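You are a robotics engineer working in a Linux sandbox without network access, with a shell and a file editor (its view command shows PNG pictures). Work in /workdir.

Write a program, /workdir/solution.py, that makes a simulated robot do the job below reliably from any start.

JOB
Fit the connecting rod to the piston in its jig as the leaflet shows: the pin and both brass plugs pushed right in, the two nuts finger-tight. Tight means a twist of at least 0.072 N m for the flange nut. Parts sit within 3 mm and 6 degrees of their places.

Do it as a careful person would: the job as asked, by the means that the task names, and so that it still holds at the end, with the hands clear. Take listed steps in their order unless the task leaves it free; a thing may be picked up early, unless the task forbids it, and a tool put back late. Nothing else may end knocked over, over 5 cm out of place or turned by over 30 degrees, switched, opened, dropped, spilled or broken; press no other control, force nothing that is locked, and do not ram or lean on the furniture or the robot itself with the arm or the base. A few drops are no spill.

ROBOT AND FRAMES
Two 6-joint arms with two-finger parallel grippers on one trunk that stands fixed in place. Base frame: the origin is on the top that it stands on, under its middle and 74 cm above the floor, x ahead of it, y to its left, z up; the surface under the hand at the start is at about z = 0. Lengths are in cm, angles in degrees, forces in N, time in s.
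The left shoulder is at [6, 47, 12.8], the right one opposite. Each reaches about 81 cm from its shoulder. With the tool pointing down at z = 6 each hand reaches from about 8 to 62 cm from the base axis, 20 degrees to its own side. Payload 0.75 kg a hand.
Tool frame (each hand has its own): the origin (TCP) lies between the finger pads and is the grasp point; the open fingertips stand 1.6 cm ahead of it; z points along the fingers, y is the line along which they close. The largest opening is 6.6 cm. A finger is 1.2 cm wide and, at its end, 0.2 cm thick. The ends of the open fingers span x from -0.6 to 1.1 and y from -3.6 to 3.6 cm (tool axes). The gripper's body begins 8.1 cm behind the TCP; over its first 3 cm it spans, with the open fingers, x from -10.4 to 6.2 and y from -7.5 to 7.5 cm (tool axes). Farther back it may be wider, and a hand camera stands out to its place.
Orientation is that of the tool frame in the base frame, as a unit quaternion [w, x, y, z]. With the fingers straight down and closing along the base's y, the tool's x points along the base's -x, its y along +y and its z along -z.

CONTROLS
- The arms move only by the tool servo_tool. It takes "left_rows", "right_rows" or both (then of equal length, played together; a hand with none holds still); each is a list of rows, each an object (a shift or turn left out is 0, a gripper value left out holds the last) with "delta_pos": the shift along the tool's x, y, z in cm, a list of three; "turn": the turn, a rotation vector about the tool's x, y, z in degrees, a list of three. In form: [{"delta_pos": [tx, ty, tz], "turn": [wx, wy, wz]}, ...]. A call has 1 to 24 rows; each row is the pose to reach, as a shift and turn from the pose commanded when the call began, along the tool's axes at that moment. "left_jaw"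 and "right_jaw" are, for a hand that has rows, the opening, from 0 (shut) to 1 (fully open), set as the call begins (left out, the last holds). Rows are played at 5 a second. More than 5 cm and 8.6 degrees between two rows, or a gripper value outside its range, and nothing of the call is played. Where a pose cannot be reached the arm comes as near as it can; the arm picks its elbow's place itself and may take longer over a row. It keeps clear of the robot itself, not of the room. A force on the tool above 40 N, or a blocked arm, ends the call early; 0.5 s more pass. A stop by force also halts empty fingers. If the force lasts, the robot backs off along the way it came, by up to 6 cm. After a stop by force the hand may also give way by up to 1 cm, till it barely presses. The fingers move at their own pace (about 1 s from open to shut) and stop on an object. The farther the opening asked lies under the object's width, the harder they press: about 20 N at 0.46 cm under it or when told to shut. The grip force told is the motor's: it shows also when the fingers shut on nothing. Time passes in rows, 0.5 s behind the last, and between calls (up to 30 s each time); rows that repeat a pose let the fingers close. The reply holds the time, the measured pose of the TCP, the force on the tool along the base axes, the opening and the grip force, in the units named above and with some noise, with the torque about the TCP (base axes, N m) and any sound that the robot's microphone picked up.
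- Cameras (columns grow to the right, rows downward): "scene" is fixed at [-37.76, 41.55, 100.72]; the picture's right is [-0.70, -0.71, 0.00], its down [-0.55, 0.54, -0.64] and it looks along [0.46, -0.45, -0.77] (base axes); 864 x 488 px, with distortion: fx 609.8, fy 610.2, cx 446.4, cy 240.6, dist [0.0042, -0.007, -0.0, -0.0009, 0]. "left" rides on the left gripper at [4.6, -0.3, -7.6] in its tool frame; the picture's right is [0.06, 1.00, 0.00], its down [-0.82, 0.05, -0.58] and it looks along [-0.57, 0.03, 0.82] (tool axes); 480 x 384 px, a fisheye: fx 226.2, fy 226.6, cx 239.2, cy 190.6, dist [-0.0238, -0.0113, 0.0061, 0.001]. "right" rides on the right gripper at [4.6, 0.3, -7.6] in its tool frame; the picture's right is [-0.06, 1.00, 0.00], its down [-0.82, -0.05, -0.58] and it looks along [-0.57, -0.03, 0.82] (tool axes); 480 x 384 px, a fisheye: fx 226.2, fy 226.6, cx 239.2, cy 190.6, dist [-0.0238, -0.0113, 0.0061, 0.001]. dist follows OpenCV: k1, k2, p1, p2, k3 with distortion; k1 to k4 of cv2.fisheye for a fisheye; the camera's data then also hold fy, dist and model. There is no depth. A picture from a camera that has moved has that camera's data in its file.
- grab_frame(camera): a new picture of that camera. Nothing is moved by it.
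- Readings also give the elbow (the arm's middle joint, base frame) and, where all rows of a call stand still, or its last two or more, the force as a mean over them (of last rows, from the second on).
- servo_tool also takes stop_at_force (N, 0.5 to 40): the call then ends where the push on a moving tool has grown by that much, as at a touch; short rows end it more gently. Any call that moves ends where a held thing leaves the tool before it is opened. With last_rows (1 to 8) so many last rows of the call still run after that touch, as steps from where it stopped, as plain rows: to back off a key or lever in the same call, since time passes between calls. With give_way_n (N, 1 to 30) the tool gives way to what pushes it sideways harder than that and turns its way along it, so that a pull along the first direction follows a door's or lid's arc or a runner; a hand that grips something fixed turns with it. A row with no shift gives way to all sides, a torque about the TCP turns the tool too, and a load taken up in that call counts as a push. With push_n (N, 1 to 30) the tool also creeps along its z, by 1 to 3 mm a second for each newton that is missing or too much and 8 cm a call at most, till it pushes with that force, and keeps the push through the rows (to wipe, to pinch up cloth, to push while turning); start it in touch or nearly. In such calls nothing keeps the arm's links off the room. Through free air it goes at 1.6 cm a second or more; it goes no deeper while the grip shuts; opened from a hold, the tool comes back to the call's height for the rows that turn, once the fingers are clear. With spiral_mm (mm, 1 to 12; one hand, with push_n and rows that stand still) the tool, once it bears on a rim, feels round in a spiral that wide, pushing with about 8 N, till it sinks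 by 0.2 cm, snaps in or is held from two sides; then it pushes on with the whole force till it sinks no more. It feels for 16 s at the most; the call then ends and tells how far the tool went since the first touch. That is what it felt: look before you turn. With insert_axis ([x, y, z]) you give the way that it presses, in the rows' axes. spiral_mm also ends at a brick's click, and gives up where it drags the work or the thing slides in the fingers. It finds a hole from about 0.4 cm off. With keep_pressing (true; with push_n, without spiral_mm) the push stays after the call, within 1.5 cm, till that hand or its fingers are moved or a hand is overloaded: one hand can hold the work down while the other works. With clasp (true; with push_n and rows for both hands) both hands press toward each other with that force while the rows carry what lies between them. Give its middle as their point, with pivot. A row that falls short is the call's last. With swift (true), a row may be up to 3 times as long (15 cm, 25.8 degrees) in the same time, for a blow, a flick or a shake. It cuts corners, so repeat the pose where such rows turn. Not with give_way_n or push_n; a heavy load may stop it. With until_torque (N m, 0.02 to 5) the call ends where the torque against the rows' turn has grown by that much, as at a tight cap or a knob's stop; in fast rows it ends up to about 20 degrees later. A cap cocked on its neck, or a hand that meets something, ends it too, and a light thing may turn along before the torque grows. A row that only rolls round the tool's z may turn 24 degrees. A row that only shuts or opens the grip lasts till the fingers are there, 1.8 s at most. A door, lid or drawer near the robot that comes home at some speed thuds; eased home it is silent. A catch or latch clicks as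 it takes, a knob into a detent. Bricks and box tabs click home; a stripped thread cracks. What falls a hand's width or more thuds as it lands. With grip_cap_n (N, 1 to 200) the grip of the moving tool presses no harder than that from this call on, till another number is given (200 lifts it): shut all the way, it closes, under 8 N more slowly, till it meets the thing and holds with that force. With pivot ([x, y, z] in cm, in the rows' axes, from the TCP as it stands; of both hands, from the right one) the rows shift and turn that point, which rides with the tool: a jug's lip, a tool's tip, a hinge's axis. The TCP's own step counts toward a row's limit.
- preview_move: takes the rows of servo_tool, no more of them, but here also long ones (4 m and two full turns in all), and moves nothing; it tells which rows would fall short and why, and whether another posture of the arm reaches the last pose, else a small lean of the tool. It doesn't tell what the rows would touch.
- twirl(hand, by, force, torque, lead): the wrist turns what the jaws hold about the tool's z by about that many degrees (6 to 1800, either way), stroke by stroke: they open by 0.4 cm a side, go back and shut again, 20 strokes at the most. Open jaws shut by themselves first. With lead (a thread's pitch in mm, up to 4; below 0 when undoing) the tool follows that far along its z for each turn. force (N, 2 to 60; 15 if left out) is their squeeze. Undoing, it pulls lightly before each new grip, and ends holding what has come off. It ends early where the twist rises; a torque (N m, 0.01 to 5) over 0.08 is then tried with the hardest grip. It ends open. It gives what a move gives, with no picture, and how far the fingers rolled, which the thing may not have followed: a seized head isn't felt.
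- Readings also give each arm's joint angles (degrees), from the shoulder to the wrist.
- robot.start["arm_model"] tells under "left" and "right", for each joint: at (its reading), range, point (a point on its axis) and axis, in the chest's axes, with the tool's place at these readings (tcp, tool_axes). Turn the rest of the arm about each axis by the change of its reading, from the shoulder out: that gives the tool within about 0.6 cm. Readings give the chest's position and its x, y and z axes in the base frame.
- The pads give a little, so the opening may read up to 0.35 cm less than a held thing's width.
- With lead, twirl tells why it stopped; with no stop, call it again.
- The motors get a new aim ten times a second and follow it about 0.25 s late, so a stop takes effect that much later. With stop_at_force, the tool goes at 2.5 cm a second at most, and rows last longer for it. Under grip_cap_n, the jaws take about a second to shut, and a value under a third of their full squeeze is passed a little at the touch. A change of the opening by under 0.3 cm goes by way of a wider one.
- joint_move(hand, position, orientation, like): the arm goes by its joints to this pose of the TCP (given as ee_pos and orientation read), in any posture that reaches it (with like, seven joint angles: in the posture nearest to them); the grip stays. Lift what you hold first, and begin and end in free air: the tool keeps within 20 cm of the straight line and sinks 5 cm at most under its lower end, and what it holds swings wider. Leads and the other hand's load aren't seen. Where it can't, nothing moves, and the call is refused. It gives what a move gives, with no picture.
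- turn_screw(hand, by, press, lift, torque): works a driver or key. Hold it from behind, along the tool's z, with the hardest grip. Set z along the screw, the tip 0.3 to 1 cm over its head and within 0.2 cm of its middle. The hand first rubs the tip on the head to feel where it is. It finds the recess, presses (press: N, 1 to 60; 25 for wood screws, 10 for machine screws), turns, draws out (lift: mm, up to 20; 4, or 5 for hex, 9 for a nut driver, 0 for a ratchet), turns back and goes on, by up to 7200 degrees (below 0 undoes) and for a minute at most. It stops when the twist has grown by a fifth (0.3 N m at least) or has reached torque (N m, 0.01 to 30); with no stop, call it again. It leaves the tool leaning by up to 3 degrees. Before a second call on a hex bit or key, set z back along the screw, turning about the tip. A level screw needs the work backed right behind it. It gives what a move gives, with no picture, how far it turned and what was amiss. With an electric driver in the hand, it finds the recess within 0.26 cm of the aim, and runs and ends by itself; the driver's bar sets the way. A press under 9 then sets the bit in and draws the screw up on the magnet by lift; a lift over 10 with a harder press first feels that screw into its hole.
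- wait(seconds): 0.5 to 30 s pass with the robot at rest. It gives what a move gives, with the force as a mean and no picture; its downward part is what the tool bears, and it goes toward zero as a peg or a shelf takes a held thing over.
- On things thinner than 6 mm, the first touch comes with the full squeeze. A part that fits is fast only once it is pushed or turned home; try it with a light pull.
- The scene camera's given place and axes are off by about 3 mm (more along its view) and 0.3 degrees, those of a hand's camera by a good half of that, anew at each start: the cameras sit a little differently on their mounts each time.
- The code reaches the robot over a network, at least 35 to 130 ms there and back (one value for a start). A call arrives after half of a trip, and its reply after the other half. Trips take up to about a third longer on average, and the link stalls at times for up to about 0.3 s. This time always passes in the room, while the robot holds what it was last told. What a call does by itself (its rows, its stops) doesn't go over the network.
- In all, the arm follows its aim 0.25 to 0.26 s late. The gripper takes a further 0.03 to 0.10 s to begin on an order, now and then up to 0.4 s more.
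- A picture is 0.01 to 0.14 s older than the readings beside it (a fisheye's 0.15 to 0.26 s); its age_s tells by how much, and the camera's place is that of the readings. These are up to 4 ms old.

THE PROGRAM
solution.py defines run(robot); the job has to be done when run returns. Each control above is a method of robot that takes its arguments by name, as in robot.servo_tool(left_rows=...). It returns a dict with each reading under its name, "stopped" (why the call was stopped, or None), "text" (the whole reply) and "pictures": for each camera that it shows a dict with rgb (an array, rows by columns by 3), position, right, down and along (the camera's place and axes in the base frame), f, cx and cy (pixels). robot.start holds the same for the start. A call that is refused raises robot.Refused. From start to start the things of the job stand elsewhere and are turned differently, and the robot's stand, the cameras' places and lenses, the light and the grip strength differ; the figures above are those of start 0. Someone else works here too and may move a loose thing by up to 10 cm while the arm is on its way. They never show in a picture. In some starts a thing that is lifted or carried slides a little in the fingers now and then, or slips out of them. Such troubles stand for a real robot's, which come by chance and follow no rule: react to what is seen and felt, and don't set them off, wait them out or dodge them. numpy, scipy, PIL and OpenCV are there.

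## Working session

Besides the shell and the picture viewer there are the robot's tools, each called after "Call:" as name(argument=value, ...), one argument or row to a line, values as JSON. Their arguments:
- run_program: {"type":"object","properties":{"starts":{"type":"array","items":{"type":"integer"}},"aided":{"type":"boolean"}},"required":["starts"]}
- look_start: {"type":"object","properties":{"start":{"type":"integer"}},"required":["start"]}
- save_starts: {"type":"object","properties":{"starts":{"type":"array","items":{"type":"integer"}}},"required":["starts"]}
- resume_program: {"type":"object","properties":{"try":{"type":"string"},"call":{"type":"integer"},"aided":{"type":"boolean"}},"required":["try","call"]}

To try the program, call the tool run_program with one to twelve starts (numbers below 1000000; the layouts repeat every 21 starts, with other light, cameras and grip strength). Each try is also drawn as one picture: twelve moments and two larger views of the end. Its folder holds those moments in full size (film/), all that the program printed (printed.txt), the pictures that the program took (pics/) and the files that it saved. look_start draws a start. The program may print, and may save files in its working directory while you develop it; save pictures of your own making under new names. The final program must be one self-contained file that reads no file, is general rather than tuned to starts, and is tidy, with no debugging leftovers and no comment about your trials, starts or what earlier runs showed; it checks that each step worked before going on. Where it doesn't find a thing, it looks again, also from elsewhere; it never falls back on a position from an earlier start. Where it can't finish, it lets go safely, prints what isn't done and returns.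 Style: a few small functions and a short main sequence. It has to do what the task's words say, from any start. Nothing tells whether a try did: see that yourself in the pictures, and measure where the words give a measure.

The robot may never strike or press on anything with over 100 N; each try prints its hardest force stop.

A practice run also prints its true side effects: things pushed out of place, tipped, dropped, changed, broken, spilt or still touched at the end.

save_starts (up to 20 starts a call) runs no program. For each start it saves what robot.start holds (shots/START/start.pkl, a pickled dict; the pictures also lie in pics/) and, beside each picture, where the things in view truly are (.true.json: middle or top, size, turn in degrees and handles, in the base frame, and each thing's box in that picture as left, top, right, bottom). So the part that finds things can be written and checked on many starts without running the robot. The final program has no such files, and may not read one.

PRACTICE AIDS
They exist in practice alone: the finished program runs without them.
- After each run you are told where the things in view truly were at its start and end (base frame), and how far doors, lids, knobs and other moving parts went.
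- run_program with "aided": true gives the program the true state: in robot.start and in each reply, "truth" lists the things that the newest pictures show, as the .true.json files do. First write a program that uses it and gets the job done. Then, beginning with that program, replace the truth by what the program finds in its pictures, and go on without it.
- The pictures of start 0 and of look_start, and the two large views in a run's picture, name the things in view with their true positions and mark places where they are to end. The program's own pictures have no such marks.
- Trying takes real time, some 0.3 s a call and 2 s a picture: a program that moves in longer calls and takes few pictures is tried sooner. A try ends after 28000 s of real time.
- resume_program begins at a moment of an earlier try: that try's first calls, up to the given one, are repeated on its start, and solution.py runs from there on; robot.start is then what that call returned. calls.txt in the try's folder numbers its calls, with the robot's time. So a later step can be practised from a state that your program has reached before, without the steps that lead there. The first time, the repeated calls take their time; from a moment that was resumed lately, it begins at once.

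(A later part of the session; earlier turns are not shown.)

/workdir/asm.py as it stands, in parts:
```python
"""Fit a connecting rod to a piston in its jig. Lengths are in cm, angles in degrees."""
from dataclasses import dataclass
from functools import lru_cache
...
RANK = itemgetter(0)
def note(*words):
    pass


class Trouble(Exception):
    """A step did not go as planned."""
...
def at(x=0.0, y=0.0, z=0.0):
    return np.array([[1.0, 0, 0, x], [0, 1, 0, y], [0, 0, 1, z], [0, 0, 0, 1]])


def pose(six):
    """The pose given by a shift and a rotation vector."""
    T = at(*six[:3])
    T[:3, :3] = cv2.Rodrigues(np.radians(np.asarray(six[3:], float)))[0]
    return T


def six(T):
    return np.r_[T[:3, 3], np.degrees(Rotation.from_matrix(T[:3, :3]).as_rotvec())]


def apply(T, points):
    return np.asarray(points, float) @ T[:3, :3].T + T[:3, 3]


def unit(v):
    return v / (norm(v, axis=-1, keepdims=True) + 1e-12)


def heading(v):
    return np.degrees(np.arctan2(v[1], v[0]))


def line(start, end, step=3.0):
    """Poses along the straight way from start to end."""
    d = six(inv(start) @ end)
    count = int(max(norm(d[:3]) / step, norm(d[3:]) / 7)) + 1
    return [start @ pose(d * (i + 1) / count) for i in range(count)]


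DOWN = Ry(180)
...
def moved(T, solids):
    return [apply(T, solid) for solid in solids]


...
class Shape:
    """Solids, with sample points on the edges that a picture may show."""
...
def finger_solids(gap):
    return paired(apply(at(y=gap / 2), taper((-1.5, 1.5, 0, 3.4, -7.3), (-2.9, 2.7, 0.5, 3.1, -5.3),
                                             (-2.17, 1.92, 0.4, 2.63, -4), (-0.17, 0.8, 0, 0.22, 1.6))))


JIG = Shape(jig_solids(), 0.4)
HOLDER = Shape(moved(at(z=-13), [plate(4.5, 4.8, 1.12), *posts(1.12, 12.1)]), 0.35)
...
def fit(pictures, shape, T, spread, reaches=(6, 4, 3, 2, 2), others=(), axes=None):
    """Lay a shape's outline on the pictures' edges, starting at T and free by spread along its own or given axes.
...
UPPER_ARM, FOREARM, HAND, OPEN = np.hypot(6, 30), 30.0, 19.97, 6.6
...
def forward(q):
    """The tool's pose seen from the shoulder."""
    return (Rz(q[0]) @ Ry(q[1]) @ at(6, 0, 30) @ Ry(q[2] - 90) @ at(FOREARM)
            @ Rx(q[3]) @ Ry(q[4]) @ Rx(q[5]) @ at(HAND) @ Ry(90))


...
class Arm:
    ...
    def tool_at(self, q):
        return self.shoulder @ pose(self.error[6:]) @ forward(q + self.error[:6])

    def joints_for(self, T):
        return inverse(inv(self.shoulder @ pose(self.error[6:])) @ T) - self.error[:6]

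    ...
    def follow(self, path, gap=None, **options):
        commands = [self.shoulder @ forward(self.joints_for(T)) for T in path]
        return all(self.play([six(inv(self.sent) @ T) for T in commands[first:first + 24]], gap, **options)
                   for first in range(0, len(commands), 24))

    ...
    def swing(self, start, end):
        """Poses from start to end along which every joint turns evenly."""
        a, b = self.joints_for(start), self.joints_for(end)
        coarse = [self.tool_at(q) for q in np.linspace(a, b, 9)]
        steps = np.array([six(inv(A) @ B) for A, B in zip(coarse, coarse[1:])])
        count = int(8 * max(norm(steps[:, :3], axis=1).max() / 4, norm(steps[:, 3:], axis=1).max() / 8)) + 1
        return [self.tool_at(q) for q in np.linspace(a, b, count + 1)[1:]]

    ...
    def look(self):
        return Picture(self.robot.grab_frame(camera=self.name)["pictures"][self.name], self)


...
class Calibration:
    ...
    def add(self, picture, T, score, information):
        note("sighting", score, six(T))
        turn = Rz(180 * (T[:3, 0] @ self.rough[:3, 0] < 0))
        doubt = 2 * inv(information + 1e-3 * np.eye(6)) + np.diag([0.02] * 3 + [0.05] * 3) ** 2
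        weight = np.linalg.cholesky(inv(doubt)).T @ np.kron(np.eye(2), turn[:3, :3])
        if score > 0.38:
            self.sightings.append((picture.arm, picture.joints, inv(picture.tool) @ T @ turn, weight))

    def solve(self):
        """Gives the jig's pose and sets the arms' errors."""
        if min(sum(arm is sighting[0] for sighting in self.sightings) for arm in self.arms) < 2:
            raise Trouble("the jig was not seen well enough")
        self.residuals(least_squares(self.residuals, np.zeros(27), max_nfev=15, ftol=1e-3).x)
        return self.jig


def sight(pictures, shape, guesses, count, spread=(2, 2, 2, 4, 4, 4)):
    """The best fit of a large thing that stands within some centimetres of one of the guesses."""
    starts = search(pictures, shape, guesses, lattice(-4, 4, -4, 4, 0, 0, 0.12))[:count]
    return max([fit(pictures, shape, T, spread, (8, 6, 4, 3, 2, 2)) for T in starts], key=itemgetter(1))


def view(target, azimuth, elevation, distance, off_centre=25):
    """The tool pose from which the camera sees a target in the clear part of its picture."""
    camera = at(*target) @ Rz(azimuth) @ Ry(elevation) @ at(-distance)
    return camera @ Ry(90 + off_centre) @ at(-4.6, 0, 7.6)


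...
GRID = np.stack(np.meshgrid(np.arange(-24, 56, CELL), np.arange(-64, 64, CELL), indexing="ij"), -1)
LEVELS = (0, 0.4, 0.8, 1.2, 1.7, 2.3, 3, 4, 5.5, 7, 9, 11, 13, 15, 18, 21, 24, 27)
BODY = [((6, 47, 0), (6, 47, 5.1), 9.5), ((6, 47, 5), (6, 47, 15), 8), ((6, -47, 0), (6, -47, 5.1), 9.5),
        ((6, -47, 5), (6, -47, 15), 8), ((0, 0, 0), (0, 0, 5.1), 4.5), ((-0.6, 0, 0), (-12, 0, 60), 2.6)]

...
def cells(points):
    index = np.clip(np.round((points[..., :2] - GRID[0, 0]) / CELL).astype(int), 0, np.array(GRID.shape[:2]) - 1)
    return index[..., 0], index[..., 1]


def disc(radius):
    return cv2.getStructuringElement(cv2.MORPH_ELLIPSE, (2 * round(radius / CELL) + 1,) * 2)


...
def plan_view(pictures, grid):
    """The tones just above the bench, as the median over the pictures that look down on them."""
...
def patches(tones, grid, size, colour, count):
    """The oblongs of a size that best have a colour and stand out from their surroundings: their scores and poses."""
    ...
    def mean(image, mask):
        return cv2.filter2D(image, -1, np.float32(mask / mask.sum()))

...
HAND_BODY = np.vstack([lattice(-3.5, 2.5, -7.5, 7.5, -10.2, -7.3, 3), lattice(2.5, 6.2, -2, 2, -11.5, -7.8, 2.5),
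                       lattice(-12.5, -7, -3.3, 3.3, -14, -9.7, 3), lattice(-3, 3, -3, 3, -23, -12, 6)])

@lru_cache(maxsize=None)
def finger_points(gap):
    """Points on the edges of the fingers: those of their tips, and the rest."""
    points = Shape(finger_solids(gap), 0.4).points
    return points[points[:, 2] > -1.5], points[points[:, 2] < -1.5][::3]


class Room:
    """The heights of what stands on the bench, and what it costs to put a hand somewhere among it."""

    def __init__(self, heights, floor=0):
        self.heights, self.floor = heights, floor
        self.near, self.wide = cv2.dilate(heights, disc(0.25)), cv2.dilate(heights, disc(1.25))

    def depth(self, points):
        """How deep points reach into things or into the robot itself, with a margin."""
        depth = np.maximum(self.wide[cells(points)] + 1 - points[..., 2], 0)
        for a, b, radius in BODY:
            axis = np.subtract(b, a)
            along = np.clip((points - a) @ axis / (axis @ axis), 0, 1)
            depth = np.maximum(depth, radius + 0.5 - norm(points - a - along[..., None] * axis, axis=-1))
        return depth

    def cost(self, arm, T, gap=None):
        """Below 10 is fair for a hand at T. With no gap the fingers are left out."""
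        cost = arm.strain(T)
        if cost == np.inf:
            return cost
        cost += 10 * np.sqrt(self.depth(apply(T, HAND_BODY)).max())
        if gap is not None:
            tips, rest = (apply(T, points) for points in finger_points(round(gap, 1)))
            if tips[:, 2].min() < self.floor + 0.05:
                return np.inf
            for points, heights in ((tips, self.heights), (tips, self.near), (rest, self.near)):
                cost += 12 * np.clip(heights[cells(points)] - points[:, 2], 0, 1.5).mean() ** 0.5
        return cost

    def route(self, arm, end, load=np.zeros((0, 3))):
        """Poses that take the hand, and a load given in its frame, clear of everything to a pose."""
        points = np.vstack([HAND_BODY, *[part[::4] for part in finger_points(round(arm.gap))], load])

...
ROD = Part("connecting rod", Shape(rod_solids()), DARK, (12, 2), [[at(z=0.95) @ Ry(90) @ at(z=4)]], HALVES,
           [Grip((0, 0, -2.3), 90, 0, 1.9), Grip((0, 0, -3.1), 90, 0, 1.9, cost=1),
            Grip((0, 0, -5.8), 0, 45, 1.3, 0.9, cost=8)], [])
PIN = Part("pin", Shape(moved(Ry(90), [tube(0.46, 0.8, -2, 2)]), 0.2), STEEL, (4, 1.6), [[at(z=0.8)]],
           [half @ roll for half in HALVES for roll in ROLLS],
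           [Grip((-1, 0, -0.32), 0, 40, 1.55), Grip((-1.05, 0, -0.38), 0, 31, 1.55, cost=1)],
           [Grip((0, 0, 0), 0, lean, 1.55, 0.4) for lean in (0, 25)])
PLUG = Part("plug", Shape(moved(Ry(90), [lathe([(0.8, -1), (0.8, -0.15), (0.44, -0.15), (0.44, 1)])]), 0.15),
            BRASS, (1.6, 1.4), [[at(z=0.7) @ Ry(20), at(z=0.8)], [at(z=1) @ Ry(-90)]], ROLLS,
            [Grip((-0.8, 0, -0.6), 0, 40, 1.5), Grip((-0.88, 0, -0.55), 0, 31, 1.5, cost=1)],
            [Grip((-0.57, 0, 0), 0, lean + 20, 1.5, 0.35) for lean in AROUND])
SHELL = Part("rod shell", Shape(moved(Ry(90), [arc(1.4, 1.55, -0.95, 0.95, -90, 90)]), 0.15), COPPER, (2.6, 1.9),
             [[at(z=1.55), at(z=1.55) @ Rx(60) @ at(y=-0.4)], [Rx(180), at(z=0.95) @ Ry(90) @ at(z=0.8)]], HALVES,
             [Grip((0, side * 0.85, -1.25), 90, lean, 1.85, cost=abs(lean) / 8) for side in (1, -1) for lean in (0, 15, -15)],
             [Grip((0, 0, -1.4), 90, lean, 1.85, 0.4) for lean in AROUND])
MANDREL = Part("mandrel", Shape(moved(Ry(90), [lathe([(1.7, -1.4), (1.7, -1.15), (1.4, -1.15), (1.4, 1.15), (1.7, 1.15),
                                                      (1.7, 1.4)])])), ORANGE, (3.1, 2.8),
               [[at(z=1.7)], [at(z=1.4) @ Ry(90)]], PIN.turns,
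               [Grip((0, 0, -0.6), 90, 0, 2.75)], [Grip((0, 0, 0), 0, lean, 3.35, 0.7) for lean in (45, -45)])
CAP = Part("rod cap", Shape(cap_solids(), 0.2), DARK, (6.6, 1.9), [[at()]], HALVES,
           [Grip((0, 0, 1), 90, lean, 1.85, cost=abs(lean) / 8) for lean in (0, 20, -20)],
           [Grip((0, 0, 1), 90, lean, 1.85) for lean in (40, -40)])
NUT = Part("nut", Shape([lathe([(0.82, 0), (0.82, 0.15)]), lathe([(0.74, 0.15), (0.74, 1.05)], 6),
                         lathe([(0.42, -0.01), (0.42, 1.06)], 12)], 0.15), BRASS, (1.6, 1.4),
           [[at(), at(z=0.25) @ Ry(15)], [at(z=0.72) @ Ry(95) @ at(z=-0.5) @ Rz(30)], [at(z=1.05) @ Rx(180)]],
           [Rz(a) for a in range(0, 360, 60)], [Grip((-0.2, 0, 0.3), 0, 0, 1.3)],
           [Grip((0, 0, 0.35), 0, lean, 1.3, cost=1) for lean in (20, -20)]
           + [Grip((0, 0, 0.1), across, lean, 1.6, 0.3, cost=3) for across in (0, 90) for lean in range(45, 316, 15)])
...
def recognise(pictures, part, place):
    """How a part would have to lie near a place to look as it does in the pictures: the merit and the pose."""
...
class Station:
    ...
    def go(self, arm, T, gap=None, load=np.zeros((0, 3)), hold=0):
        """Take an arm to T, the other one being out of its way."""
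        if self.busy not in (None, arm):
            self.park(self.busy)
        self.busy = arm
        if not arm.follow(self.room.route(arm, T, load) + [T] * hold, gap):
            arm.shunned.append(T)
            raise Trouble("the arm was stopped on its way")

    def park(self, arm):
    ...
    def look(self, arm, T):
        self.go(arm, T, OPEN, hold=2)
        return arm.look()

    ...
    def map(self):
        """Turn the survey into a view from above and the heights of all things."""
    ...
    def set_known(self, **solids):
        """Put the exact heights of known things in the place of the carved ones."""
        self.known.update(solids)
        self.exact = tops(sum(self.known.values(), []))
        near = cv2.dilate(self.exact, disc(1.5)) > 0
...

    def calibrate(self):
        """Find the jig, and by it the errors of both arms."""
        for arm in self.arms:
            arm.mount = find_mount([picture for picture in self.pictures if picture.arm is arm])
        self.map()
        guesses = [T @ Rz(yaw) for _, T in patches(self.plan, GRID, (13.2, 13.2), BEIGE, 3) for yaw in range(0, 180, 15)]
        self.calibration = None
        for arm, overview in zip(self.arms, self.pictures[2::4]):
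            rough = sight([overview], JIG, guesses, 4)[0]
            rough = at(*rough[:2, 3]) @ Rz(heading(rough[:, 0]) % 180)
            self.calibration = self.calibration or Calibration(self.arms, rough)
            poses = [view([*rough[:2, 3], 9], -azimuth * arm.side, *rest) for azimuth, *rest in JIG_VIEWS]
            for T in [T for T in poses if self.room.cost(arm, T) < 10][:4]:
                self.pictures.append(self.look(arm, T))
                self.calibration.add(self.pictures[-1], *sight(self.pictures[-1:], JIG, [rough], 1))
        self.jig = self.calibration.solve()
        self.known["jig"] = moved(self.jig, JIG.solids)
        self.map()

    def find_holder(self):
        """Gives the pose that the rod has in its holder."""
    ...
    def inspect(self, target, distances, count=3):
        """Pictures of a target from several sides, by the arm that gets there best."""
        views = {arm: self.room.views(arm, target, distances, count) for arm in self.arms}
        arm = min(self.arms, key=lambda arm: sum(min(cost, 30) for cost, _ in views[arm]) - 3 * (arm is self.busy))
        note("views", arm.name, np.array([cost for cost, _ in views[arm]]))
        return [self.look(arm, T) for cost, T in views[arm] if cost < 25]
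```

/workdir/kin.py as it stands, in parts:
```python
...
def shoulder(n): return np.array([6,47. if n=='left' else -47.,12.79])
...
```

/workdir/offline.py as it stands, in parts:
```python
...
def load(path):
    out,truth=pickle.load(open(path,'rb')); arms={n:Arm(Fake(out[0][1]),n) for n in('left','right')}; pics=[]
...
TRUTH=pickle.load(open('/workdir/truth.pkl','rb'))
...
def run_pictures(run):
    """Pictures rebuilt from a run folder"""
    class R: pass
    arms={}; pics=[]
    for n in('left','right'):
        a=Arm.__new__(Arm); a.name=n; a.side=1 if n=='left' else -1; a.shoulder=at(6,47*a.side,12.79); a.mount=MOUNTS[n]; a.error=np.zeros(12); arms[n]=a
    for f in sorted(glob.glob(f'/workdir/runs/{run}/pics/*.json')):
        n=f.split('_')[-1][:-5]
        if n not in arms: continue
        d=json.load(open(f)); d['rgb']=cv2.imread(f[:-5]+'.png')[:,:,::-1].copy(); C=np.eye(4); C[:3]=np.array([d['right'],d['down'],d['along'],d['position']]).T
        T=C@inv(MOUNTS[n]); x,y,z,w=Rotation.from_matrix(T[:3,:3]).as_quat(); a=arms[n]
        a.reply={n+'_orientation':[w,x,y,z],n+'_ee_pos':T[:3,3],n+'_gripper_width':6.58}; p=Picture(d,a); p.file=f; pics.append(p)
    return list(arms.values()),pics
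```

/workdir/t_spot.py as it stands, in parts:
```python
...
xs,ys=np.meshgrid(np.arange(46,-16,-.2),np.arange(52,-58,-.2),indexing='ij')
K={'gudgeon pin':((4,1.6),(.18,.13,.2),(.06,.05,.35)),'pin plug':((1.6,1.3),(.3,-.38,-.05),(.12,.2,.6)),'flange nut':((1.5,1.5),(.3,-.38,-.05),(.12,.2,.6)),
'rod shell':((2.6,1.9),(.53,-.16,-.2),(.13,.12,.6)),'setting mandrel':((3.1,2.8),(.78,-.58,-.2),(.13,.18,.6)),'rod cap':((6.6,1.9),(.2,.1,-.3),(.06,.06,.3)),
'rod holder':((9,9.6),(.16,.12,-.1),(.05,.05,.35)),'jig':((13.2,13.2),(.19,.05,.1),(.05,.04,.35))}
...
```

View /workdir/runs/026_start38/film.png

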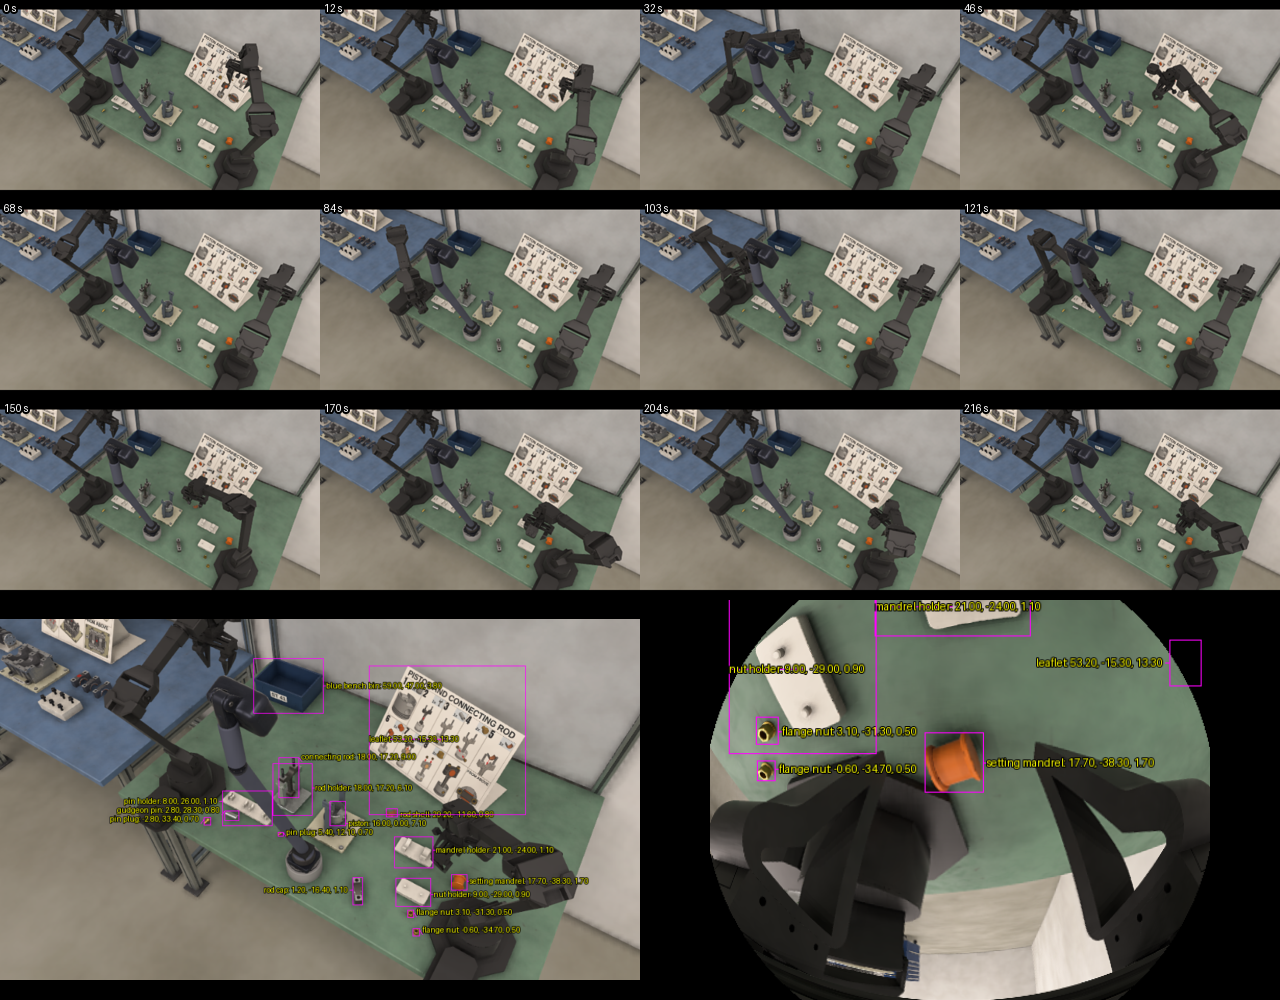

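```bash
cd /workdir && cat >> offline.py <<'EOF'
def station(s):
    st,out,truth=pickle.load(open(glob.glob(f'/workdir/runs/02[56]_start{21+s}/out.pkl')[0],'rb')); st.set_known(); return st,out,truth
def put_arm(a,T):
    a.sent=a.shoulder@forward(a.joints_for(T)); x,y,z,w=Rotation.from_matrix(a.sent[:3,:3]).as_quat(); a.reply=dict(a.reply); a.reply[a.name+'_orientation']=[w,x,y,z]; a.reply[a.name+'_ee_pos']=a.sent[:3,3]
EOF
cat > t1.py <<'EOF'
from offline import *
st,out,_=station(17); ps=[p for o in out for p in o[2] if p.arm.name=='left']; a=st.arms[0]
rod=np.vstack([apply(out[0][1],S.points) for S in (ROD.shape,HOLDER)])
from scipy.spatial import cKDTree
tree=cKDTree(rod); pts=np.vstack([HAND_BODY,*finger_points(6.6)])
seq=[p.tool for p in ps]+[at(26,47,33)@DOWN]
for A,B in zip(seq,seq[1:]):
    put_arm(a,A); path=[A]+st.room.route(a,B); dense=[T for P,Q in zip(path,path[1:]) for T in line(P,Q,.5)]
    d=np.array([tree.query(apply(T,pts))[0] for T in dense]); i,j=np.unravel_index(d.argmin(),d.shape)
    print(B[:3,3],round(d.min(),2),pts[j],i,len(dense), apply(dense[i],pts[j]))
EOF
python t1.py
```

```text
[19.07 24.58 22.74] 5.04 [-0.8  -3.41  1.6 ] 14 29 [13.08 17.32 21.06]
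[25.25 14.52 22.65] 6.62 [-0.17  3.41  1.6 ] 10 26 [23.61 17.4  22.15]
[-0.9  28.73  8.05] 1.27 [1.04 4.05 0.38] 36 83 [13.91 15.83 16.47]
[ 5.65 33.02 19.33] 8.67 [-12.5  -3.3  -9.7] 8 57 [ 9.14 20.85 21.69]
[10.35 22.04 16.99] 5.82 [0.8  3.41 1.6 ] 29 30 [ 8.52 19.14 15.24]
[ 1.41 12.24  8.34] 2.41 [ 1.46  4.95 -1.72] 26 68 [12.53 15.96 16.64]
[ 7.07 15.37  7.74] 0.39 [ 2.7   5.84 -5.3 ] 50 51 [13.92 15.42 12.5 ]
[8.1  9.45 8.23] 0.59 [ 2.7   5.84 -5.3 ] 0 43 [13.92 15.42 13.  ]
[26. 47. 33.] 2.15 [-0.62 -5.93 -4.  ] 0 136 [12.01 13.9  12.72]
```

```bash
cd /workdir && python - <<'EOF'
p='src/f_bench.py'; s=open(p).read()
s=s.replace("((6, 47, 5), (6, 47, 15), 8)","((6, 47, 5), (6, 47, 18), 9.5)").replace("((6, -47, 5), (6, -47, 15), 8)","((6, -47, 5), (6, -47, 18), 9.5)")
s=s.replace('''BODY = [((6, 47, 0), (6, 47, 5.1), 9.5), ((6, 47, 5), (6, 47, 18), 9.5), ((6, -47, 0), (6, -47, 5.1), 9.5),
        ((6, -47, 5), (6, -47, 18), 9.5), ((0, 0, 0), (0, 0, 5.1), 4.5), ((-0.6, 0, 0), (-12, 0, 60), 2.6)]''','''BODY = [((6, 47, 0), (6, 47, 18), 10), ((6, -47, 0), (6, -47, 18), 10),
        ((0, 0, 0), (0, 0, 5.1), 5), ((-0.6, 0, 0), (-12, 0, 60), 3.2)]''')
a=s.index('@lru_cache(maxsize=None)\ndef finger_points')
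s=s[:a]+'''@lru_cache(maxsize=None)
def finger_points(gap):
    """Points on the edges of the fingers: those of their tips, and the rest."""
    points = Shape(finger_solids(gap), 0.4).points
    return points[points[:, 2] > -1.5], points[points[:, 2] < -1.5][::3]


def hand_points(gap):
    return np.vstack([HAND_BODY, *[points[::2] for points in finger_points(round(gap))]])


class Room:
    """The heights of what stands on the bench, and what it costs to put a hand somewhere among it."""

    def __init__(self, heights, floor=0):
        self.heights, self.floor = heights, floor
        self.near, self.wide = cv2.dilate(heights, disc(0.25)), cv2.dilate(heights, disc(1.5))

    def depth(self, points):
        """How deep points reach into things or into the robot itself, with a margin."""
        depth = np.maximum(self.wide[cells(points)] + 1.25 - points[..., 2], 0)
        for a, b, radius in BODY:
            axis = np.subtract(b, a)
            along = np.clip((points - a) @ axis / (axis @ axis), 0, 1)
            depth = np.maximum(depth, radius - norm(points - a - along[..., None] * axis, axis=-1))
        return depth

    def cost(self, arm, T, points=HAND_BODY):
        """Below 10 is fair for a hand at T."""
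        strain = arm.strain(T)
        return strain if strain == np.inf else strain + 10 * np.sqrt(self.depth(apply(T, points)).max())

    def finger_cost(self, T, gap):
        tips, rest = (apply(T, points) for points in finger_points(round(gap, 1)))
        if tips[:, 2].min() < self.floor + 0.05:
            return np.inf
        return sum(12 * np.clip(heights[cells(points)] - points[:, 2], 0, 1.5).mean() ** 0.5
                   for points, heights in ((tips, self.heights), (tips, self.near), (rest, self.near)))

    def route(self, arm, end, points):
        """Poses that take some points of the hand and its load clear of everything to a pose."""
        def leg(start, path):
            places = np.array([apply(T, points) for T in [start, *path]])
            depths = self.depth(np.concatenate([places[1:], (places[1:] + places[:-1]) / 2])).max(1)
            return len(path) + 10 * np.sqrt(depths).sum(), depths.max(), path

        def ways_out(T):
            inward = unit(arm.shoulder[:2, 3] - T[:2, 3])
            vias = [at(*(inward * back), up) @ T for up, back in product((0, 4, 9, 16, 24), (0, 8, -8))]
            return sorted([leg(T, line(T, via)) for via in vias if arm.strain(via) < 9 or via is vias[0]], key=RANK)

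        cost, worst, best = leg(arm.aim, arm.swing(arm.aim, end))
        if worst > 0:
            for (a, d, out), (b, e, back) in product(ways_out(arm.aim), ways_out(end)):
                if a + b + 4 < cost:
                    c, f, across = leg(out[-1], arm.swing(out[-1], back[-1]))
                    if a + b + c < cost:
                        cost, worst, best = a + b + c, max(d, e, f), out + across + back[-2::-1] + [end]
        note("route", len(best), cost - len(best), worst)
        if worst > 1 + max(self.depth(apply(T, points)).max() for T in (arm.aim, end)):
            return None
        return best

    def views(self, arm, target, distances, count):
        """Hand poses that look at a target from different sides: their costs and poses."""
        options, points = [], hand_points(OPEN)
        for azimuth, elevation, distance in product(range(0, 360, 20), (55, 70), distances):
            T = view(target, azimuth, elevation, distance)
            ray = np.linspace(target, (T @ arm.mount)[:3, 3], 20)[5:]
            cost = self.cost(arm, T, points) + 10 * (self.heights[cells(ray)] > ray[:, 2]).any()
            options.append([cost + (elevation - 55) / 15 + (distance - distances[0]) / 3, azimuth, T])
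        chosen = []
        for _ in range(count):
            cost, azimuth, T = min(options, key=RANK)
            chosen.append((cost, T))
            for option in options:
                option[0] += 16 * max(np.cos(np.radians(option[1] - azimuth)), 0) ** 2
        return sorted(chosen, key=lambda option: arm.joints_for(option[1])[5])


'''
open(p,'w').write(s)
p='src/h_station.py'; s=open(p).read()
s=s.replace('''        if not arm.follow(self.room.route(arm, T, load) + [T] * hold, gap):
            arm.shunned.append(T)
            raise Trouble("the arm was stopped on its way")
''','''        path = self.room.route(arm, T, np.vstack([hand_points(arm.gap), hand_points(gap or 0), load]))
        if path is None or not arm.follow(path + [T] * hold, gap):
            arm.shunned.append(T)
            raise Trouble("the arm did not get there")
''')
s=s.replace('''        return [self.look(arm, T) for cost, T in views[arm] if cost < 25]
''','''        pictures = []
        for cost, T in views[arm]:
            with suppress(Trouble):
                pictures += [self.look(arm, T)] if cost < 25 else []
        return pictures
''')
s=s.replace('''            for T in [T for T in poses if self.room.cost(arm, T) < 10][:4]:
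                self.pictures.append(self.look(arm, T))
                self.calibration.add(self.pictures[-1], *sight(self.pictures[-1:], JIG, [rough], 1))
        self.jig = self.calibration.solve()
''','''            for T in [T for T in poses if self.room.cost(arm, T, hand_points(OPEN)) < 10][:4]:
                self.pictures.append(self.look(arm, T))
                self.calibration.add(self.pictures[-1], *sight(self.pictures[-1:], JIG, [rough], 1))
        self.jig = self.calibration.refine(self.pictures)
''')
open(p,'w').write(s)
p='src/e_calibration.py'; s=open(p).read()
s=s.replace("score > 0.38","score > 0.45")
s=s.replace('''        return self.jig

''','''
    def refine(self, pictures):
        """Solve, fit the jig in all pictures anew from there, and solve again. Gives the jig's pose."""
        self.solve()
        self.sightings = []
        for picture in pictures:
            self.add(picture, *fit([picture], JIG, self.jig, [2, 2, 2, 4, 4, 4], (6, 4, 3, 2, 2)))
        self.solve()
        return self.jig

''').replace('''        """Gives the jig's pose and sets the arms' errors."""
''','')
open(p,'w').write(s)
p='src/a_geometry.py'; s=open(p).read()
s=s.replace("from dataclasses","from contextlib import suppress\nfrom dataclasses")
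open(p,'w').write(s)
EOF
python build.py; cat > t1.py <<'EOF'
from offline import *
import asm
for s in range(20):
    st,out,_=station(s); L=[]; asm.note=lambda *a: L.append(a[1])
    j0=six(st.jig)[[0,1,5]]; e0=st.arms[1].error[:6].copy()
    st.jig=st.calibration.refine(st.pictures); st.known={'jig':moved(st.jig,JIG.solids)}; st.map(); asm.note=lambda *a:0
    H=st.find_holder()
    res=np.array([six(inv(a.tool_at(q)@seen)@st.jig) for a,q,seen,w in st.calibration.sightings])
    print(s,''.join(f'{int(x*10)}' for x in L),j0,six(st.jig)[[0,1,5]],[t['centre'][:2] for t in TRUTH[s] if t['name']=='piston'],np.abs(res).max(0),six(H)[[0,1,2,5]],[(t['centre'][:2],t['yaw']) for t in TRUTH[s] if t['name']=='connecting rod'])
    st.room=None; out[0]=('rod',H,out[0][2]); pickle.dump((st,out,_),open(glob.glob(f'/workdir/runs/02[56]_start{21+s}/out.pkl')[0],'wb'))
EOF
python t1.py
```

```text
974 lines
0 6665555666665555 [15.91 -5.01 90.26] [15.75 -4.96 90.07] [[16.0, -5.0]] [0.41 0.14 0.4  3.97 2.67 0.51] [ 29.95   6.05  12.91 107.31] [([30.3, 6.0], -74.0)]
1 3655656555555555 [ 13.53 -10.15  90.17] [ 13.56 -10.08  89.76] [[14.0, -10.0]] [1.05 0.14 1.23 0.44 1.14 0.3 ] [   8.08  -23.79   13.06 -111.1 ] [([8.6, -23.7], 69.0)]
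2 3555455655654555 [ 13.61 -10.38  90.19] [ 13.74 -10.33  89.89] [[14.0, -10.0]] [0.92 0.16 1.03 0.48 1.13 0.54] [ -1.17 -26.43  13.14 114.46] [([-0.7, -26.0], 115.0)]
3 4655566655565556 [16.21  0.22 91.03] [16.01  0.22 90.77] [[16.0, 0.0]] [0.75 0.06 0.7  3.18 3.41 0.6 ] [ 22.72  19.41  12.95 130.65] [([22.9, 19.1], -51.0)]
4 6565335255565555 [11.11  5.36 89.27] [11.51  5.12 90.14] [[11.0, 5.0]] [0.49 0.11 0.89 0.5  1.66 0.31] [  28.84   17.21   12.88 -119.29] [([28.3, 17.1], -120.0)]
5 5665566655665556 [16.36  0.1  89.9 ] [16.29  0.16 89.91] [[16.0, 0.0]] [0.65 0.1  0.41 0.78 2.71 0.47] [ 33.72  15.55  12.94 -98.  ] [([33.5, 15.4], -98.0)]
6 6664566555565566 [16.21 -0.3  90.05] [16.22 -0.34 89.63] [] [0.22 0.12 0.19 3.37 1.02 1.38] [ 32.26  16.45  12.96 118.59] [([31.9, 16.9], -61.0)]
7 6665565555565556 [16.7  -0.27 90.37] [16.44 -0.19 89.83] [[16.0, 0.0]] [0.41 0.16 0.33 5.41 0.91 0.58] [  25.62   22.55   13.05 -108.35] [([25.0, 22.8], -109.0)]
8 5554555555555555 [18.71 -5.14 89.07] [18.73 -5.12 88.96] [] [1.11 0.29 1.08 3.06 2.89 0.28] [  4.2  -15.78  13.03 102.77] [([4.7, -16.0], 104.0)]
9 5665555566665555 [16.79  0.03 90.05] [16.51  0.06 89.71] [[16.0, 0.0]] [1.07 0.38 1.31 0.76 2.67 0.57] [34.96 15.4  12.93 94.97] [([34.3, 15.5], -84.0)]
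10 5554555555565556 [16.13  4.8  90.45] [15.98  4.86 90.29] [[16.0, 5.0]] [0.38 0.07 0.34 0.41 0.79 0.38] [33.3  11.05 12.99 98.13] [([33.3, 11.1], -82.0)]
11 5555555555665555 [19.21 -4.56 90.44] [19.21 -4.5  90.44] [[19.0, -5.0]] [0.61 0.37 0.76 1.67 0.64 0.7 ] [  4.75 -17.95  12.96 -99.73] [([4.4, -18.3], 79.0)]
12 5655555655565555 [15.85  0.19 89.96] [15.9   0.19 90.02] [[16.0, 0.0]] [1.49 0.12 1.28 4.81 1.83 0.34] [ 33.73  18.17  12.89 122.65] [([33.8, 17.9], -59.0)]
13 4665566665665556 [16.79  0.25 90.49] [16.59  0.29 90.1 ] [] [0.29 0.16 0.21 2.76 2.78 0.28] [22.43 18.56 13.01 92.1 ] [([21.8, 18.3], -88.0)]
14 5554455555555555 [16.28  0.76 90.03] [16.3   0.51 90.32] [[16.0, 0.0]] [0.33 0.07 0.22 2.29 3.01 0.69] [32.79 10.49 12.98 88.38] [([32.5, 9.9], -92.0)]
15 6565666555556556 [14.04 -0.05 90.14] [14.06 -0.03 89.91] [[14.0, 0.0]] [1.03 0.05 0.93 0.48 0.5  0.27] [  0.8  -10.91  12.99  96.59] [([0.8, -10.9], 96.0)]
16 2655556655555556 [13.92 -9.91 90.18] [13.8  -9.93 90.05] [[14.0, -10.0]] [1.01 0.14 1.14 0.48 1.24 0.34] [  1.64 -22.27  13.19 125.45] [([1.8, -22.3], 125.0)]
17 4655555655565555 [15.71 -0.04 90.11] [15.56  0.06 89.69] [[16.0, 0.0]] [1.08 0.12 1.03 0.72 2.65 0.55] [17.62 16.93 13.07 89.68] [([18.0, 17.0], -90.0)]
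18 5665556555655555 [ 14.75 -10.02  90.13] [ 14.64 -10.06  89.83] [[14.0, -10.0]] [0.66 0.09 0.57 0.97 1.48 0.41] [   3.12  -21.37   13.05 -112.82] [([2.5, -21.4], 67.0)]
19 6665555555665555 [16.42  0.04 90.4 ] [16.33  0.03 90.23] [[16.0, 0.0]] [0.71 0.07 0.59 3.19 2.65 0.16] [ 30.22  20.27  13.04 121.91] [([29.8, 20.0], -59.0)]
```

```bash
cd /workdir && cat > t_rec.py <<'EOF'
from offline import *
import sys
P={'gudgeon pin':PIN,'pin plug':PLUG,'rod shell':SHELL,'setting mandrel':MANDREL,'rod cap':CAP,'flange nut':NUT}
res=[]
for s in eval(sys.argv[1]):
    st,out,_=station(s)
    for name,t,pics in out[1:]:
        part=P[name]; c=np.array(t['centre']); i,j=cells(c); grid=GRID[max(i-48,0):i+48,max(j-48,0):j+48]; t0=time.process_time()
        tones=plan_view(pics,grid); cand=patches(tones,grid,part.size,part.colour,3); rows=[]
        for sc,Tp in cand:
            m,T=recognise(pics,part,Tp[:3,3]); mid=apply(T,(part.shape.points.max(0)+part.shape.points.min(0))/2)
            rv=recognise(pics,{PLUG:NUT,NUT:PLUG}[part],Tp[:3,3])[0] if part in(PLUG,NUT) and sc>.1 else 0
            rows.append((float(sc),m,rv,T,mid))
        res.append((s,name,t,rows,time.process_time()-t0))
pickle.dump(res,open(f'tmp/rec{sys.argv[2]}.pkl','wb'))
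EOF
cat > t_rec_show.py <<'EOF'
from offline import *
res=pickle.load(open('tmp/rec0.pkl','rb'))+pickle.load(open('tmp/rec1.pkl','rb'))
import sys
for name in sys.argv[1:] or ('gudgeon pin','pin plug','flange nut','rod shell','setting mandrel','rod cap'):
    print(name,np.mean([r[4] for r in res if r[1]==name]))
    for s,n,t,rows,_ in res:
        if n!=name: continue
        k=np.argmin([norm(r[4][:2]-t['centre'][:2]) for r in rows]); sc,m,rv,T,mid=rows[k]
        ax=T[:3,2] if n=='flange nut' else T[:3,0]
        def kind(p):
            o=[u['name'][-3:] for u in TRUTH[s] if u['size'][0]<5 and norm(p[:2]-u['centre'][:2])<1.5]; return o[0] if o else '---'
        print(f" {s:2d} k{k} {sc:.2f} m {m:.2f} r {rv:.2f} d {norm(mid[:2]-t['centre'][:2]):.1f} dz {mid[2]-t['centre'][2]:+.1f} yaw {(heading(T[:,0])-t['yaw']+90)%180-90:+.0f} el {np.degrees(np.arcsin(ax[2])):+.0f} up {np.degrees(np.arccos(T[2,2].clip(-1,1))):.0f}/{t['tilt']} |",' '.join(f"{kind(r[4])} {r[0]:.2f} {r[1]:.2f}"+(f" {r[2]:.2f}" if r[2] else '') for i,r in enumerate(rows) if i!=k and r[1]>.1))
EOF
time (OMP_NUM_THREADS=1 python t_rec.py "range(0,20,2)" 0 & OMP_NUM_THREADS=1 python t_rec.py "range(1,20,2)" 1; wait)
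```

```text
real	8m14.085s
user	15m16.041s
sys	0m0.644s
```

```bash
cd /workdir && python t_rec_show.py 'gudgeon pin' 'pin plug' 'rod shell'
```

```text
gudgeon pin 2.317180373999999
  0 k0 0.54 m 0.25 r 0.00 d 0.2 dz -0.1 yaw -0 el +0 up 24/0 | --- 0.33 0.21 --- 0.27 0.17
  2 k0 0.58 m 0.31 r 0.00 d 0.4 dz -0.1 yaw -1 el +0 up 0/0 | pin 0.23 0.29 --- 0.21 0.18
  4 k0 0.58 m 0.34 r 0.00 d 0.5 dz -0.1 yaw -0 el -0 up 0/0 | --- 0.35 0.19 pin 0.29 0.34
  6 k1 0.22 m 0.30 r 0.00 d 0.5 dz -0.0 yaw -1 el -0 up 0/119 | pin 0.53 0.24 pin 0.22 0.22
  8 k1 0.28 m 0.33 r 0.00 d 0.7 dz -0.1 yaw -1 el +9 up 22/13 | pin 0.46 0.33 pin 0.23 0.33
 10 k1 0.32 m 0.31 r 0.00 d 0.3 dz -0.0 yaw +3 el -0 up 0/0 | pin 0.70 0.31 pin 0.31 0.31
 12 k1 0.27 m 0.28 r 0.00 d 0.1 dz +0.1 yaw +0 el -12 up 19/13 | pin 0.43 0.27 pin 0.22 0.28
 14 k1 0.28 m 0.33 r 0.00 d 0.6 dz -0.1 yaw +0 el +1 up 1/6 | --- 0.30 0.20 --- 0.27 0.20
 16 k0 0.58 m 0.33 r 0.00 d 0.3 dz -0.1 yaw -1 el -0 up 0/36 | pin 0.29 0.33 --- 0.25 0.29
 18 k0 0.64 m 0.33 r 0.00 d 0.4 dz -0.1 yaw +1 el +0 up 0/0 | pin 0.28 0.33 pin 0.26 0.33
  1 k2 0.35 m 0.21 r 0.00 d 7.8 dz -0.5 yaw +68 el +0 up 0/0 | --- 0.41 0.15 --- 0.35 0.10
  3 k0 0.59 m 0.33 r 0.00 d 0.2 dz +0.3 yaw +1 el +0 up 0/23 | pin 0.23 0.32 pin 0.23 0.33
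  5 k0 0.56 m 0.32 r 0.00 d 0.4 dz -0.1 yaw -1 el -0 up 0/0 | --- 0.40 0.19 --- 0.31 0.23
  7 k0 0.44 m 0.29 r 0.00 d 0.5 dz +0.0 yaw -2 el -11 up 20/13 | pin 0.23 0.24 pin 0.23 0.29
  9 k1 0.25 m 0.33 r 0.00 d 0.7 dz -0.1 yaw +0 el +0 up 0/0 | pin 0.55 0.34 --- 0.25 0.21
 11 k0 0.44 m 0.27 r 0.00 d 0.8 dz -0.0 yaw +1 el +16 up 25/14 | --- 0.24 0.23 --- 0.23 0.21
 13 k0 0.51 m 0.37 r 0.00 d 0.6 dz -0.0 yaw +0 el +0 up 0/0 | --- 0.31 0.24 --- 0.31 0.25
 15 k0 0.54 m 0.28 r 0.00 d 0.2 dz -0.1 yaw +4 el -0 up 0/0 | pin 0.26 0.24 pin 0.24 0.23
 17 k0 0.57 m 0.40 r 0.00 d 0.3 dz -0.0 yaw +0 el +0 up 0/0 | --- 0.48 0.24 --- 0.36 0.21
 19 k1 0.25 m 0.27 r 0.00 d 0.5 dz +0.1 yaw -6 el +5 up 24/23 | pin 0.62 0.29 --- 0.23 0.22
pin plug 7.99993167115385
  0 k2 0.07 m 0.27 r 0.00 d 0.3 dz -0.0 yaw -2 el -15 up 27/160 | lug 0.68 0.29 0.21 lug 0.20 0.27 0.20
  0 k2 0.11 m 0.28 r 0.25 d 0.2 dz -0.0 yaw -0 el -11 up 21/20 | lug 0.68 0.28 0.25 lug 0.15 0.28 0.25
  2 k0 0.69 m 0.24 r 0.18 d 0.4 dz -0.1 yaw +5 el -20 up 20/20 | lug 0.13 0.24 0.19 lug 0.13 0.23 0.19
  2 k1 0.26 m 0.28 r 0.22 d 0.4 dz -0.1 yaw -2 el -20 up 20/20 | lug 0.72 0.27 0.20
  4 k0 0.69 m 0.29 r 0.24 d 0.5 dz -0.0 yaw -0 el -20 up 20/20 | lug 0.15 0.29 0.24 lug 0.11 0.29 0.23
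  4 k1 0.26 m 0.32 r 0.21 d 0.5 dz +0.1 yaw -1 el -20 up 20/20 | lug 0.71 0.32 0.22 lug 0.12 0.31 0.21
  6 k1 0.21 m 0.29 r 0.21 d 0.6 dz +0.2 yaw +3 el -20 up 20/20 | lug 0.75 0.29 0.22 lug 0.18 0.28 0.22
  6 k1 0.26 m 0.27 r 0.19 d 0.4 dz +0.1 yaw +3 el -25 up 28/20 | lug 0.68 0.27 0.21 lug 0.09 0.27
  8 k2 0.13 m 0.25 r 0.19 d 0.6 dz -0.1 yaw +3 el -13 up 15/20 | lug 0.70 0.25 0.19 lug 0.16 0.25 0.17
  8 k1 0.14 m 0.25 r 0.18 d 0.9 dz -0.2 yaw -3 el -20 up 20/17 | lug 0.76 0.25 0.19 lug 0.09 0.25
 10 k2 0.21 m 0.27 r 0.22 d 0.2 dz -0.2 yaw -0 el -20 up 20/20 | lug 0.74 0.27 0.22 lug 0.24 0.27 0.22
 10 k0 0.63 m 0.23 r 0.18 d 0.2 dz -0.1 yaw +2 el -20 up 20/20 | lug 0.17 0.23 0.18 lug 0.13 0.23 0.18
 12 k0 0.70 m 0.27 r 0.19 d 0.1 dz -0.1 yaw -3 el -11 up 23/20 | lug 0.25 0.27 0.19 lug 0.06 0.27
 12 k0 0.56 m 0.36 r 0.33 d 0.1 dz -0.1 yaw -19 el +90 up 90/90 | lug 0.11 0.36 0.32 lug 0.09 0.36
 14 k2 0.07 m 0.28 r 0.00 d 0.3 dz -0.0 yaw -5 el -20 up 20/27 | lug 0.70 0.28 0.20 lug 0.28 0.28 0.21
 14 k2 0.13 m 0.25 r 0.20 d 0.5 dz -0.0 yaw +1 el -16 up 27/20 | lug 0.70 0.26 0.20 lug 0.15 0.25 0.21
 16 k1 0.17 m 0.24 r 0.18 d 0.3 dz -0.2 yaw +0 el -14 up 26/20 | lug 0.62 0.24 0.18 lug 0.15 0.24 0.18
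 16 k1 0.24 m 0.26 r 0.18 d 0.3 dz -0.2 yaw +1 el -11 up 20/20 | lug 0.65 0.26 0.20 lug 0.08 0.26
 18 k1 0.18 m 0.26 r 0.17 d 0.5 dz +0.0 yaw +1 el -11 up 17/20 | lug 0.69 0.26 0.18
 18 k1 0.32 m 0.25 r 0.21 d 0.4 dz -0.1 yaw -1 el -10 up 25/20 | lug 0.74 0.25 0.21 lug 0.07 0.25
  1 k0 0.74 m 0.22 r 0.18 d 0.7 dz -0.0 yaw -8 el -20 up 20/20 | lug 0.23 0.22 0.17 lug 0.11 0.22 0.17
  1 k0 0.71 m 0.25 r 0.22 d 0.5 dz -0.1 yaw -0 el -11 up 24/17 | lug 0.29 0.26 0.23 lug 0.09 0.23
  3 k2 0.08 m 0.30 r 0.00 d 0.4 dz +0.2 yaw -5 el -0 up 0/20 | lug 0.73 0.30 0.23 lug 0.28 0.30 0.23
  3 k2 0.10 m 0.27 r 0.00 d 0.3 dz +0.0 yaw +2 el -20 up 20/20 | lug 0.62 0.27 0.19 lug 0.23 0.27 0.19
  5 k1 0.28 m 0.41 r 0.32 d 0.3 dz -0.1 yaw -71 el +90 up 90/90 | lug 0.60 0.40 0.32 lug 0.11 0.40 0.33
  5 k2 0.11 m 0.27 r 0.21 d 0.4 dz +0.1 yaw -1 el -11 up 18/20 | lug 0.70 0.27 0.19 lug 0.20 0.27 0.20
  7 k0 0.70 m 0.32 r 0.23 d 0.5 dz +0.1 yaw +0 el -20 up 20/20 | lug 0.28 0.32 0.19 lug 0.08 0.32
  7 k2 0.11 m 0.25 r 0.20 d 0.6 dz +0.1 yaw +1 el -12 up 12/20 | lug 0.71 0.25 0.20 lug 0.21 0.25 0.21
  9 k1 0.18 m 0.28 r 0.20 d 0.8 dz -0.1 yaw -2 el -20 up 20/20 | lug 0.67 0.30 0.20 lug 0.12 0.30 0.18
  9 k2 0.09 m 0.32 r 0.00 d 0.6 dz -0.0 yaw -0 el -20 up 20/20 | lug 0.67 0.32 0.20 lug 0.28 0.32 0.19
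 11 k2 0.11 m 0.25 r 0.19 d 0.6 dz +0.0 yaw +0 el -20 up 20/20 | lug 0.56 0.25 0.20 lug 0.13 0.25 0.20
 11 k1 0.21 m 0.23 r 0.17 d 0.8 dz +0.0 yaw -0 el -14 up 15/20 | lug 0.65 0.23 0.18
 13 k0 0.72 m 0.29 r 0.24 d 0.6 dz -0.0 yaw +1 el -20 up 20/20 | lug 0.28 0.29 0.24 lug 0.06 0.22
 13 k1 0.24 m 0.28 r 0.19 d 0.7 dz +0.0 yaw -4 el -11 up 19/20 | lug 0.73 0.28 0.21 lug 0.07 0.28
 15 k1 0.29 m 0.30 r 0.24 d 0.1 dz +0.0 yaw +0 el -12 up 19/20 | lug 0.69 0.30 0.24 lug 0.11 0.30 0.24
 15 k1 0.19 m 0.24 r 0.18 d 0.1 dz -0.1 yaw +3 el -20 up 20/20 | lug 0.68 0.27 0.20 lug 0.09 0.26
 17 k0 0.74 m 0.27 r 0.19 d 0.2 dz -0.1 yaw -1 el -11 up 21/20 | lug 0.21 0.26 0.19
 19 k2 0.15 m 0.30 r 0.24 d 0.2 dz -0.1 yaw -7 el -20 up 20/20 | lug 0.70 0.27 0.24 lug 0.25 0.29 0.24
 19 k1 0.16 m 0.28 r 0.21 d 0.4 dz -0.1 yaw -1 el -13 up 13/20 | lug 0.69 0.28 0.19
rod shell 5.213230228842102
  0 k2 0.19 m 0.42 r 0.00 d 0.2 dz +0.1 yaw -1 el -0 up 0/0 | ell 0.60 0.43 ell 0.21 0.43
  2 k1 0.19 m 0.30 r 0.00 d 0.2 dz -0.1 yaw -1 el +0 up 1/0 | ell 0.62 0.33 ell 0.17 0.33
  4 k0 0.65 m 0.34 r 0.00 d 0.6 dz +0.1 yaw -0 el -22 up 27/28 | ell 0.28 0.21 ell 0.18 0.34
  6 k1 0.27 m 0.39 r 0.00 d 0.4 dz +0.1 yaw -2 el -0 up 0/0 | ell 0.66 0.40 ell 0.21 0.40
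  8 k2 0.22 m 0.34 r 0.00 d 0.3 dz -0.0 yaw -1 el -0 up 0/0 | ell 0.65 0.37 ell 0.26 0.37
 10 k2 0.23 m 0.24 r 0.00 d 0.3 dz +0.1 yaw +4 el -3 up 41/0 | ell 0.67 0.39 ell 0.25 0.39
 12 k0 0.55 m 0.35 r 0.00 d 0.3 dz +0.0 yaw -1 el -22 up 27/26 | ell 0.28 0.35 ell 0.24 0.35
 16 k2 0.19 m 0.36 r 0.00 d 0.2 dz +0.1 yaw +1 el +0 up 0/0 | ell 0.62 0.36 ell 0.27 0.19
 18 k2 0.21 m 0.35 r 0.00 d 0.5 dz +0.1 yaw -1 el -0 up 1/0 | ell 0.73 0.38 ell 0.32 0.35
  1 k1 0.29 m 0.41 r 0.00 d 0.2 dz +0.0 yaw -0 el +0 up 0/0 | ell 0.69 0.41 rel 0.27 0.11
  3 k2 0.19 m 0.42 r 0.00 d 5.7 dz +0.1 yaw +1 el +0 up 0/0 | --- 0.62 0.42 --- 0.25 0.42
  5 k1 0.28 m 0.45 r 0.00 d 0.5 dz -0.0 yaw -0 el +0 up 0/0 | ell 0.66 0.45 ell 0.21 0.36
  7 k2 0.19 m 0.46 r 0.00 d 0.5 dz +0.1 yaw -0 el -0 up 0/0 | ell 0.60 0.47 ell 0.30 0.43
  9 k0 0.66 m 0.43 r 0.00 d 0.7 dz -0.0 yaw +0 el +0 up 0/0 | ell 0.31 0.43 ell 0.19 0.39
 11 k2 0.21 m 0.37 r 0.00 d 0.5 dz +0.0 yaw +0 el +0 up 1/0 | ell 0.58 0.42 ell 0.28 0.42
 13 k2 0.23 m 0.40 r 0.00 d 0.8 dz +0.2 yaw -2 el -0 up 0/0 | ell 0.62 0.40 ell 0.28 0.37
 15 k0 0.67 m 0.40 r 0.00 d 0.1 dz +0.1 yaw -0 el +0 up 0/0 | ell 0.31 0.40 ell 0.19 0.16
 17 k0 0.61 m 0.39 r 0.00 d 0.5 dz +0.0 yaw -1 el +0 up 0/0 | ell 0.24 0.35 ell 0.22 0.38
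 19 k2 0.15 m 0.39 r 0.00 d 6.3 dz -0.0 yaw +0 el -0 up 0/0 | --- 0.49 0.39 --- 0.16 0.36
```

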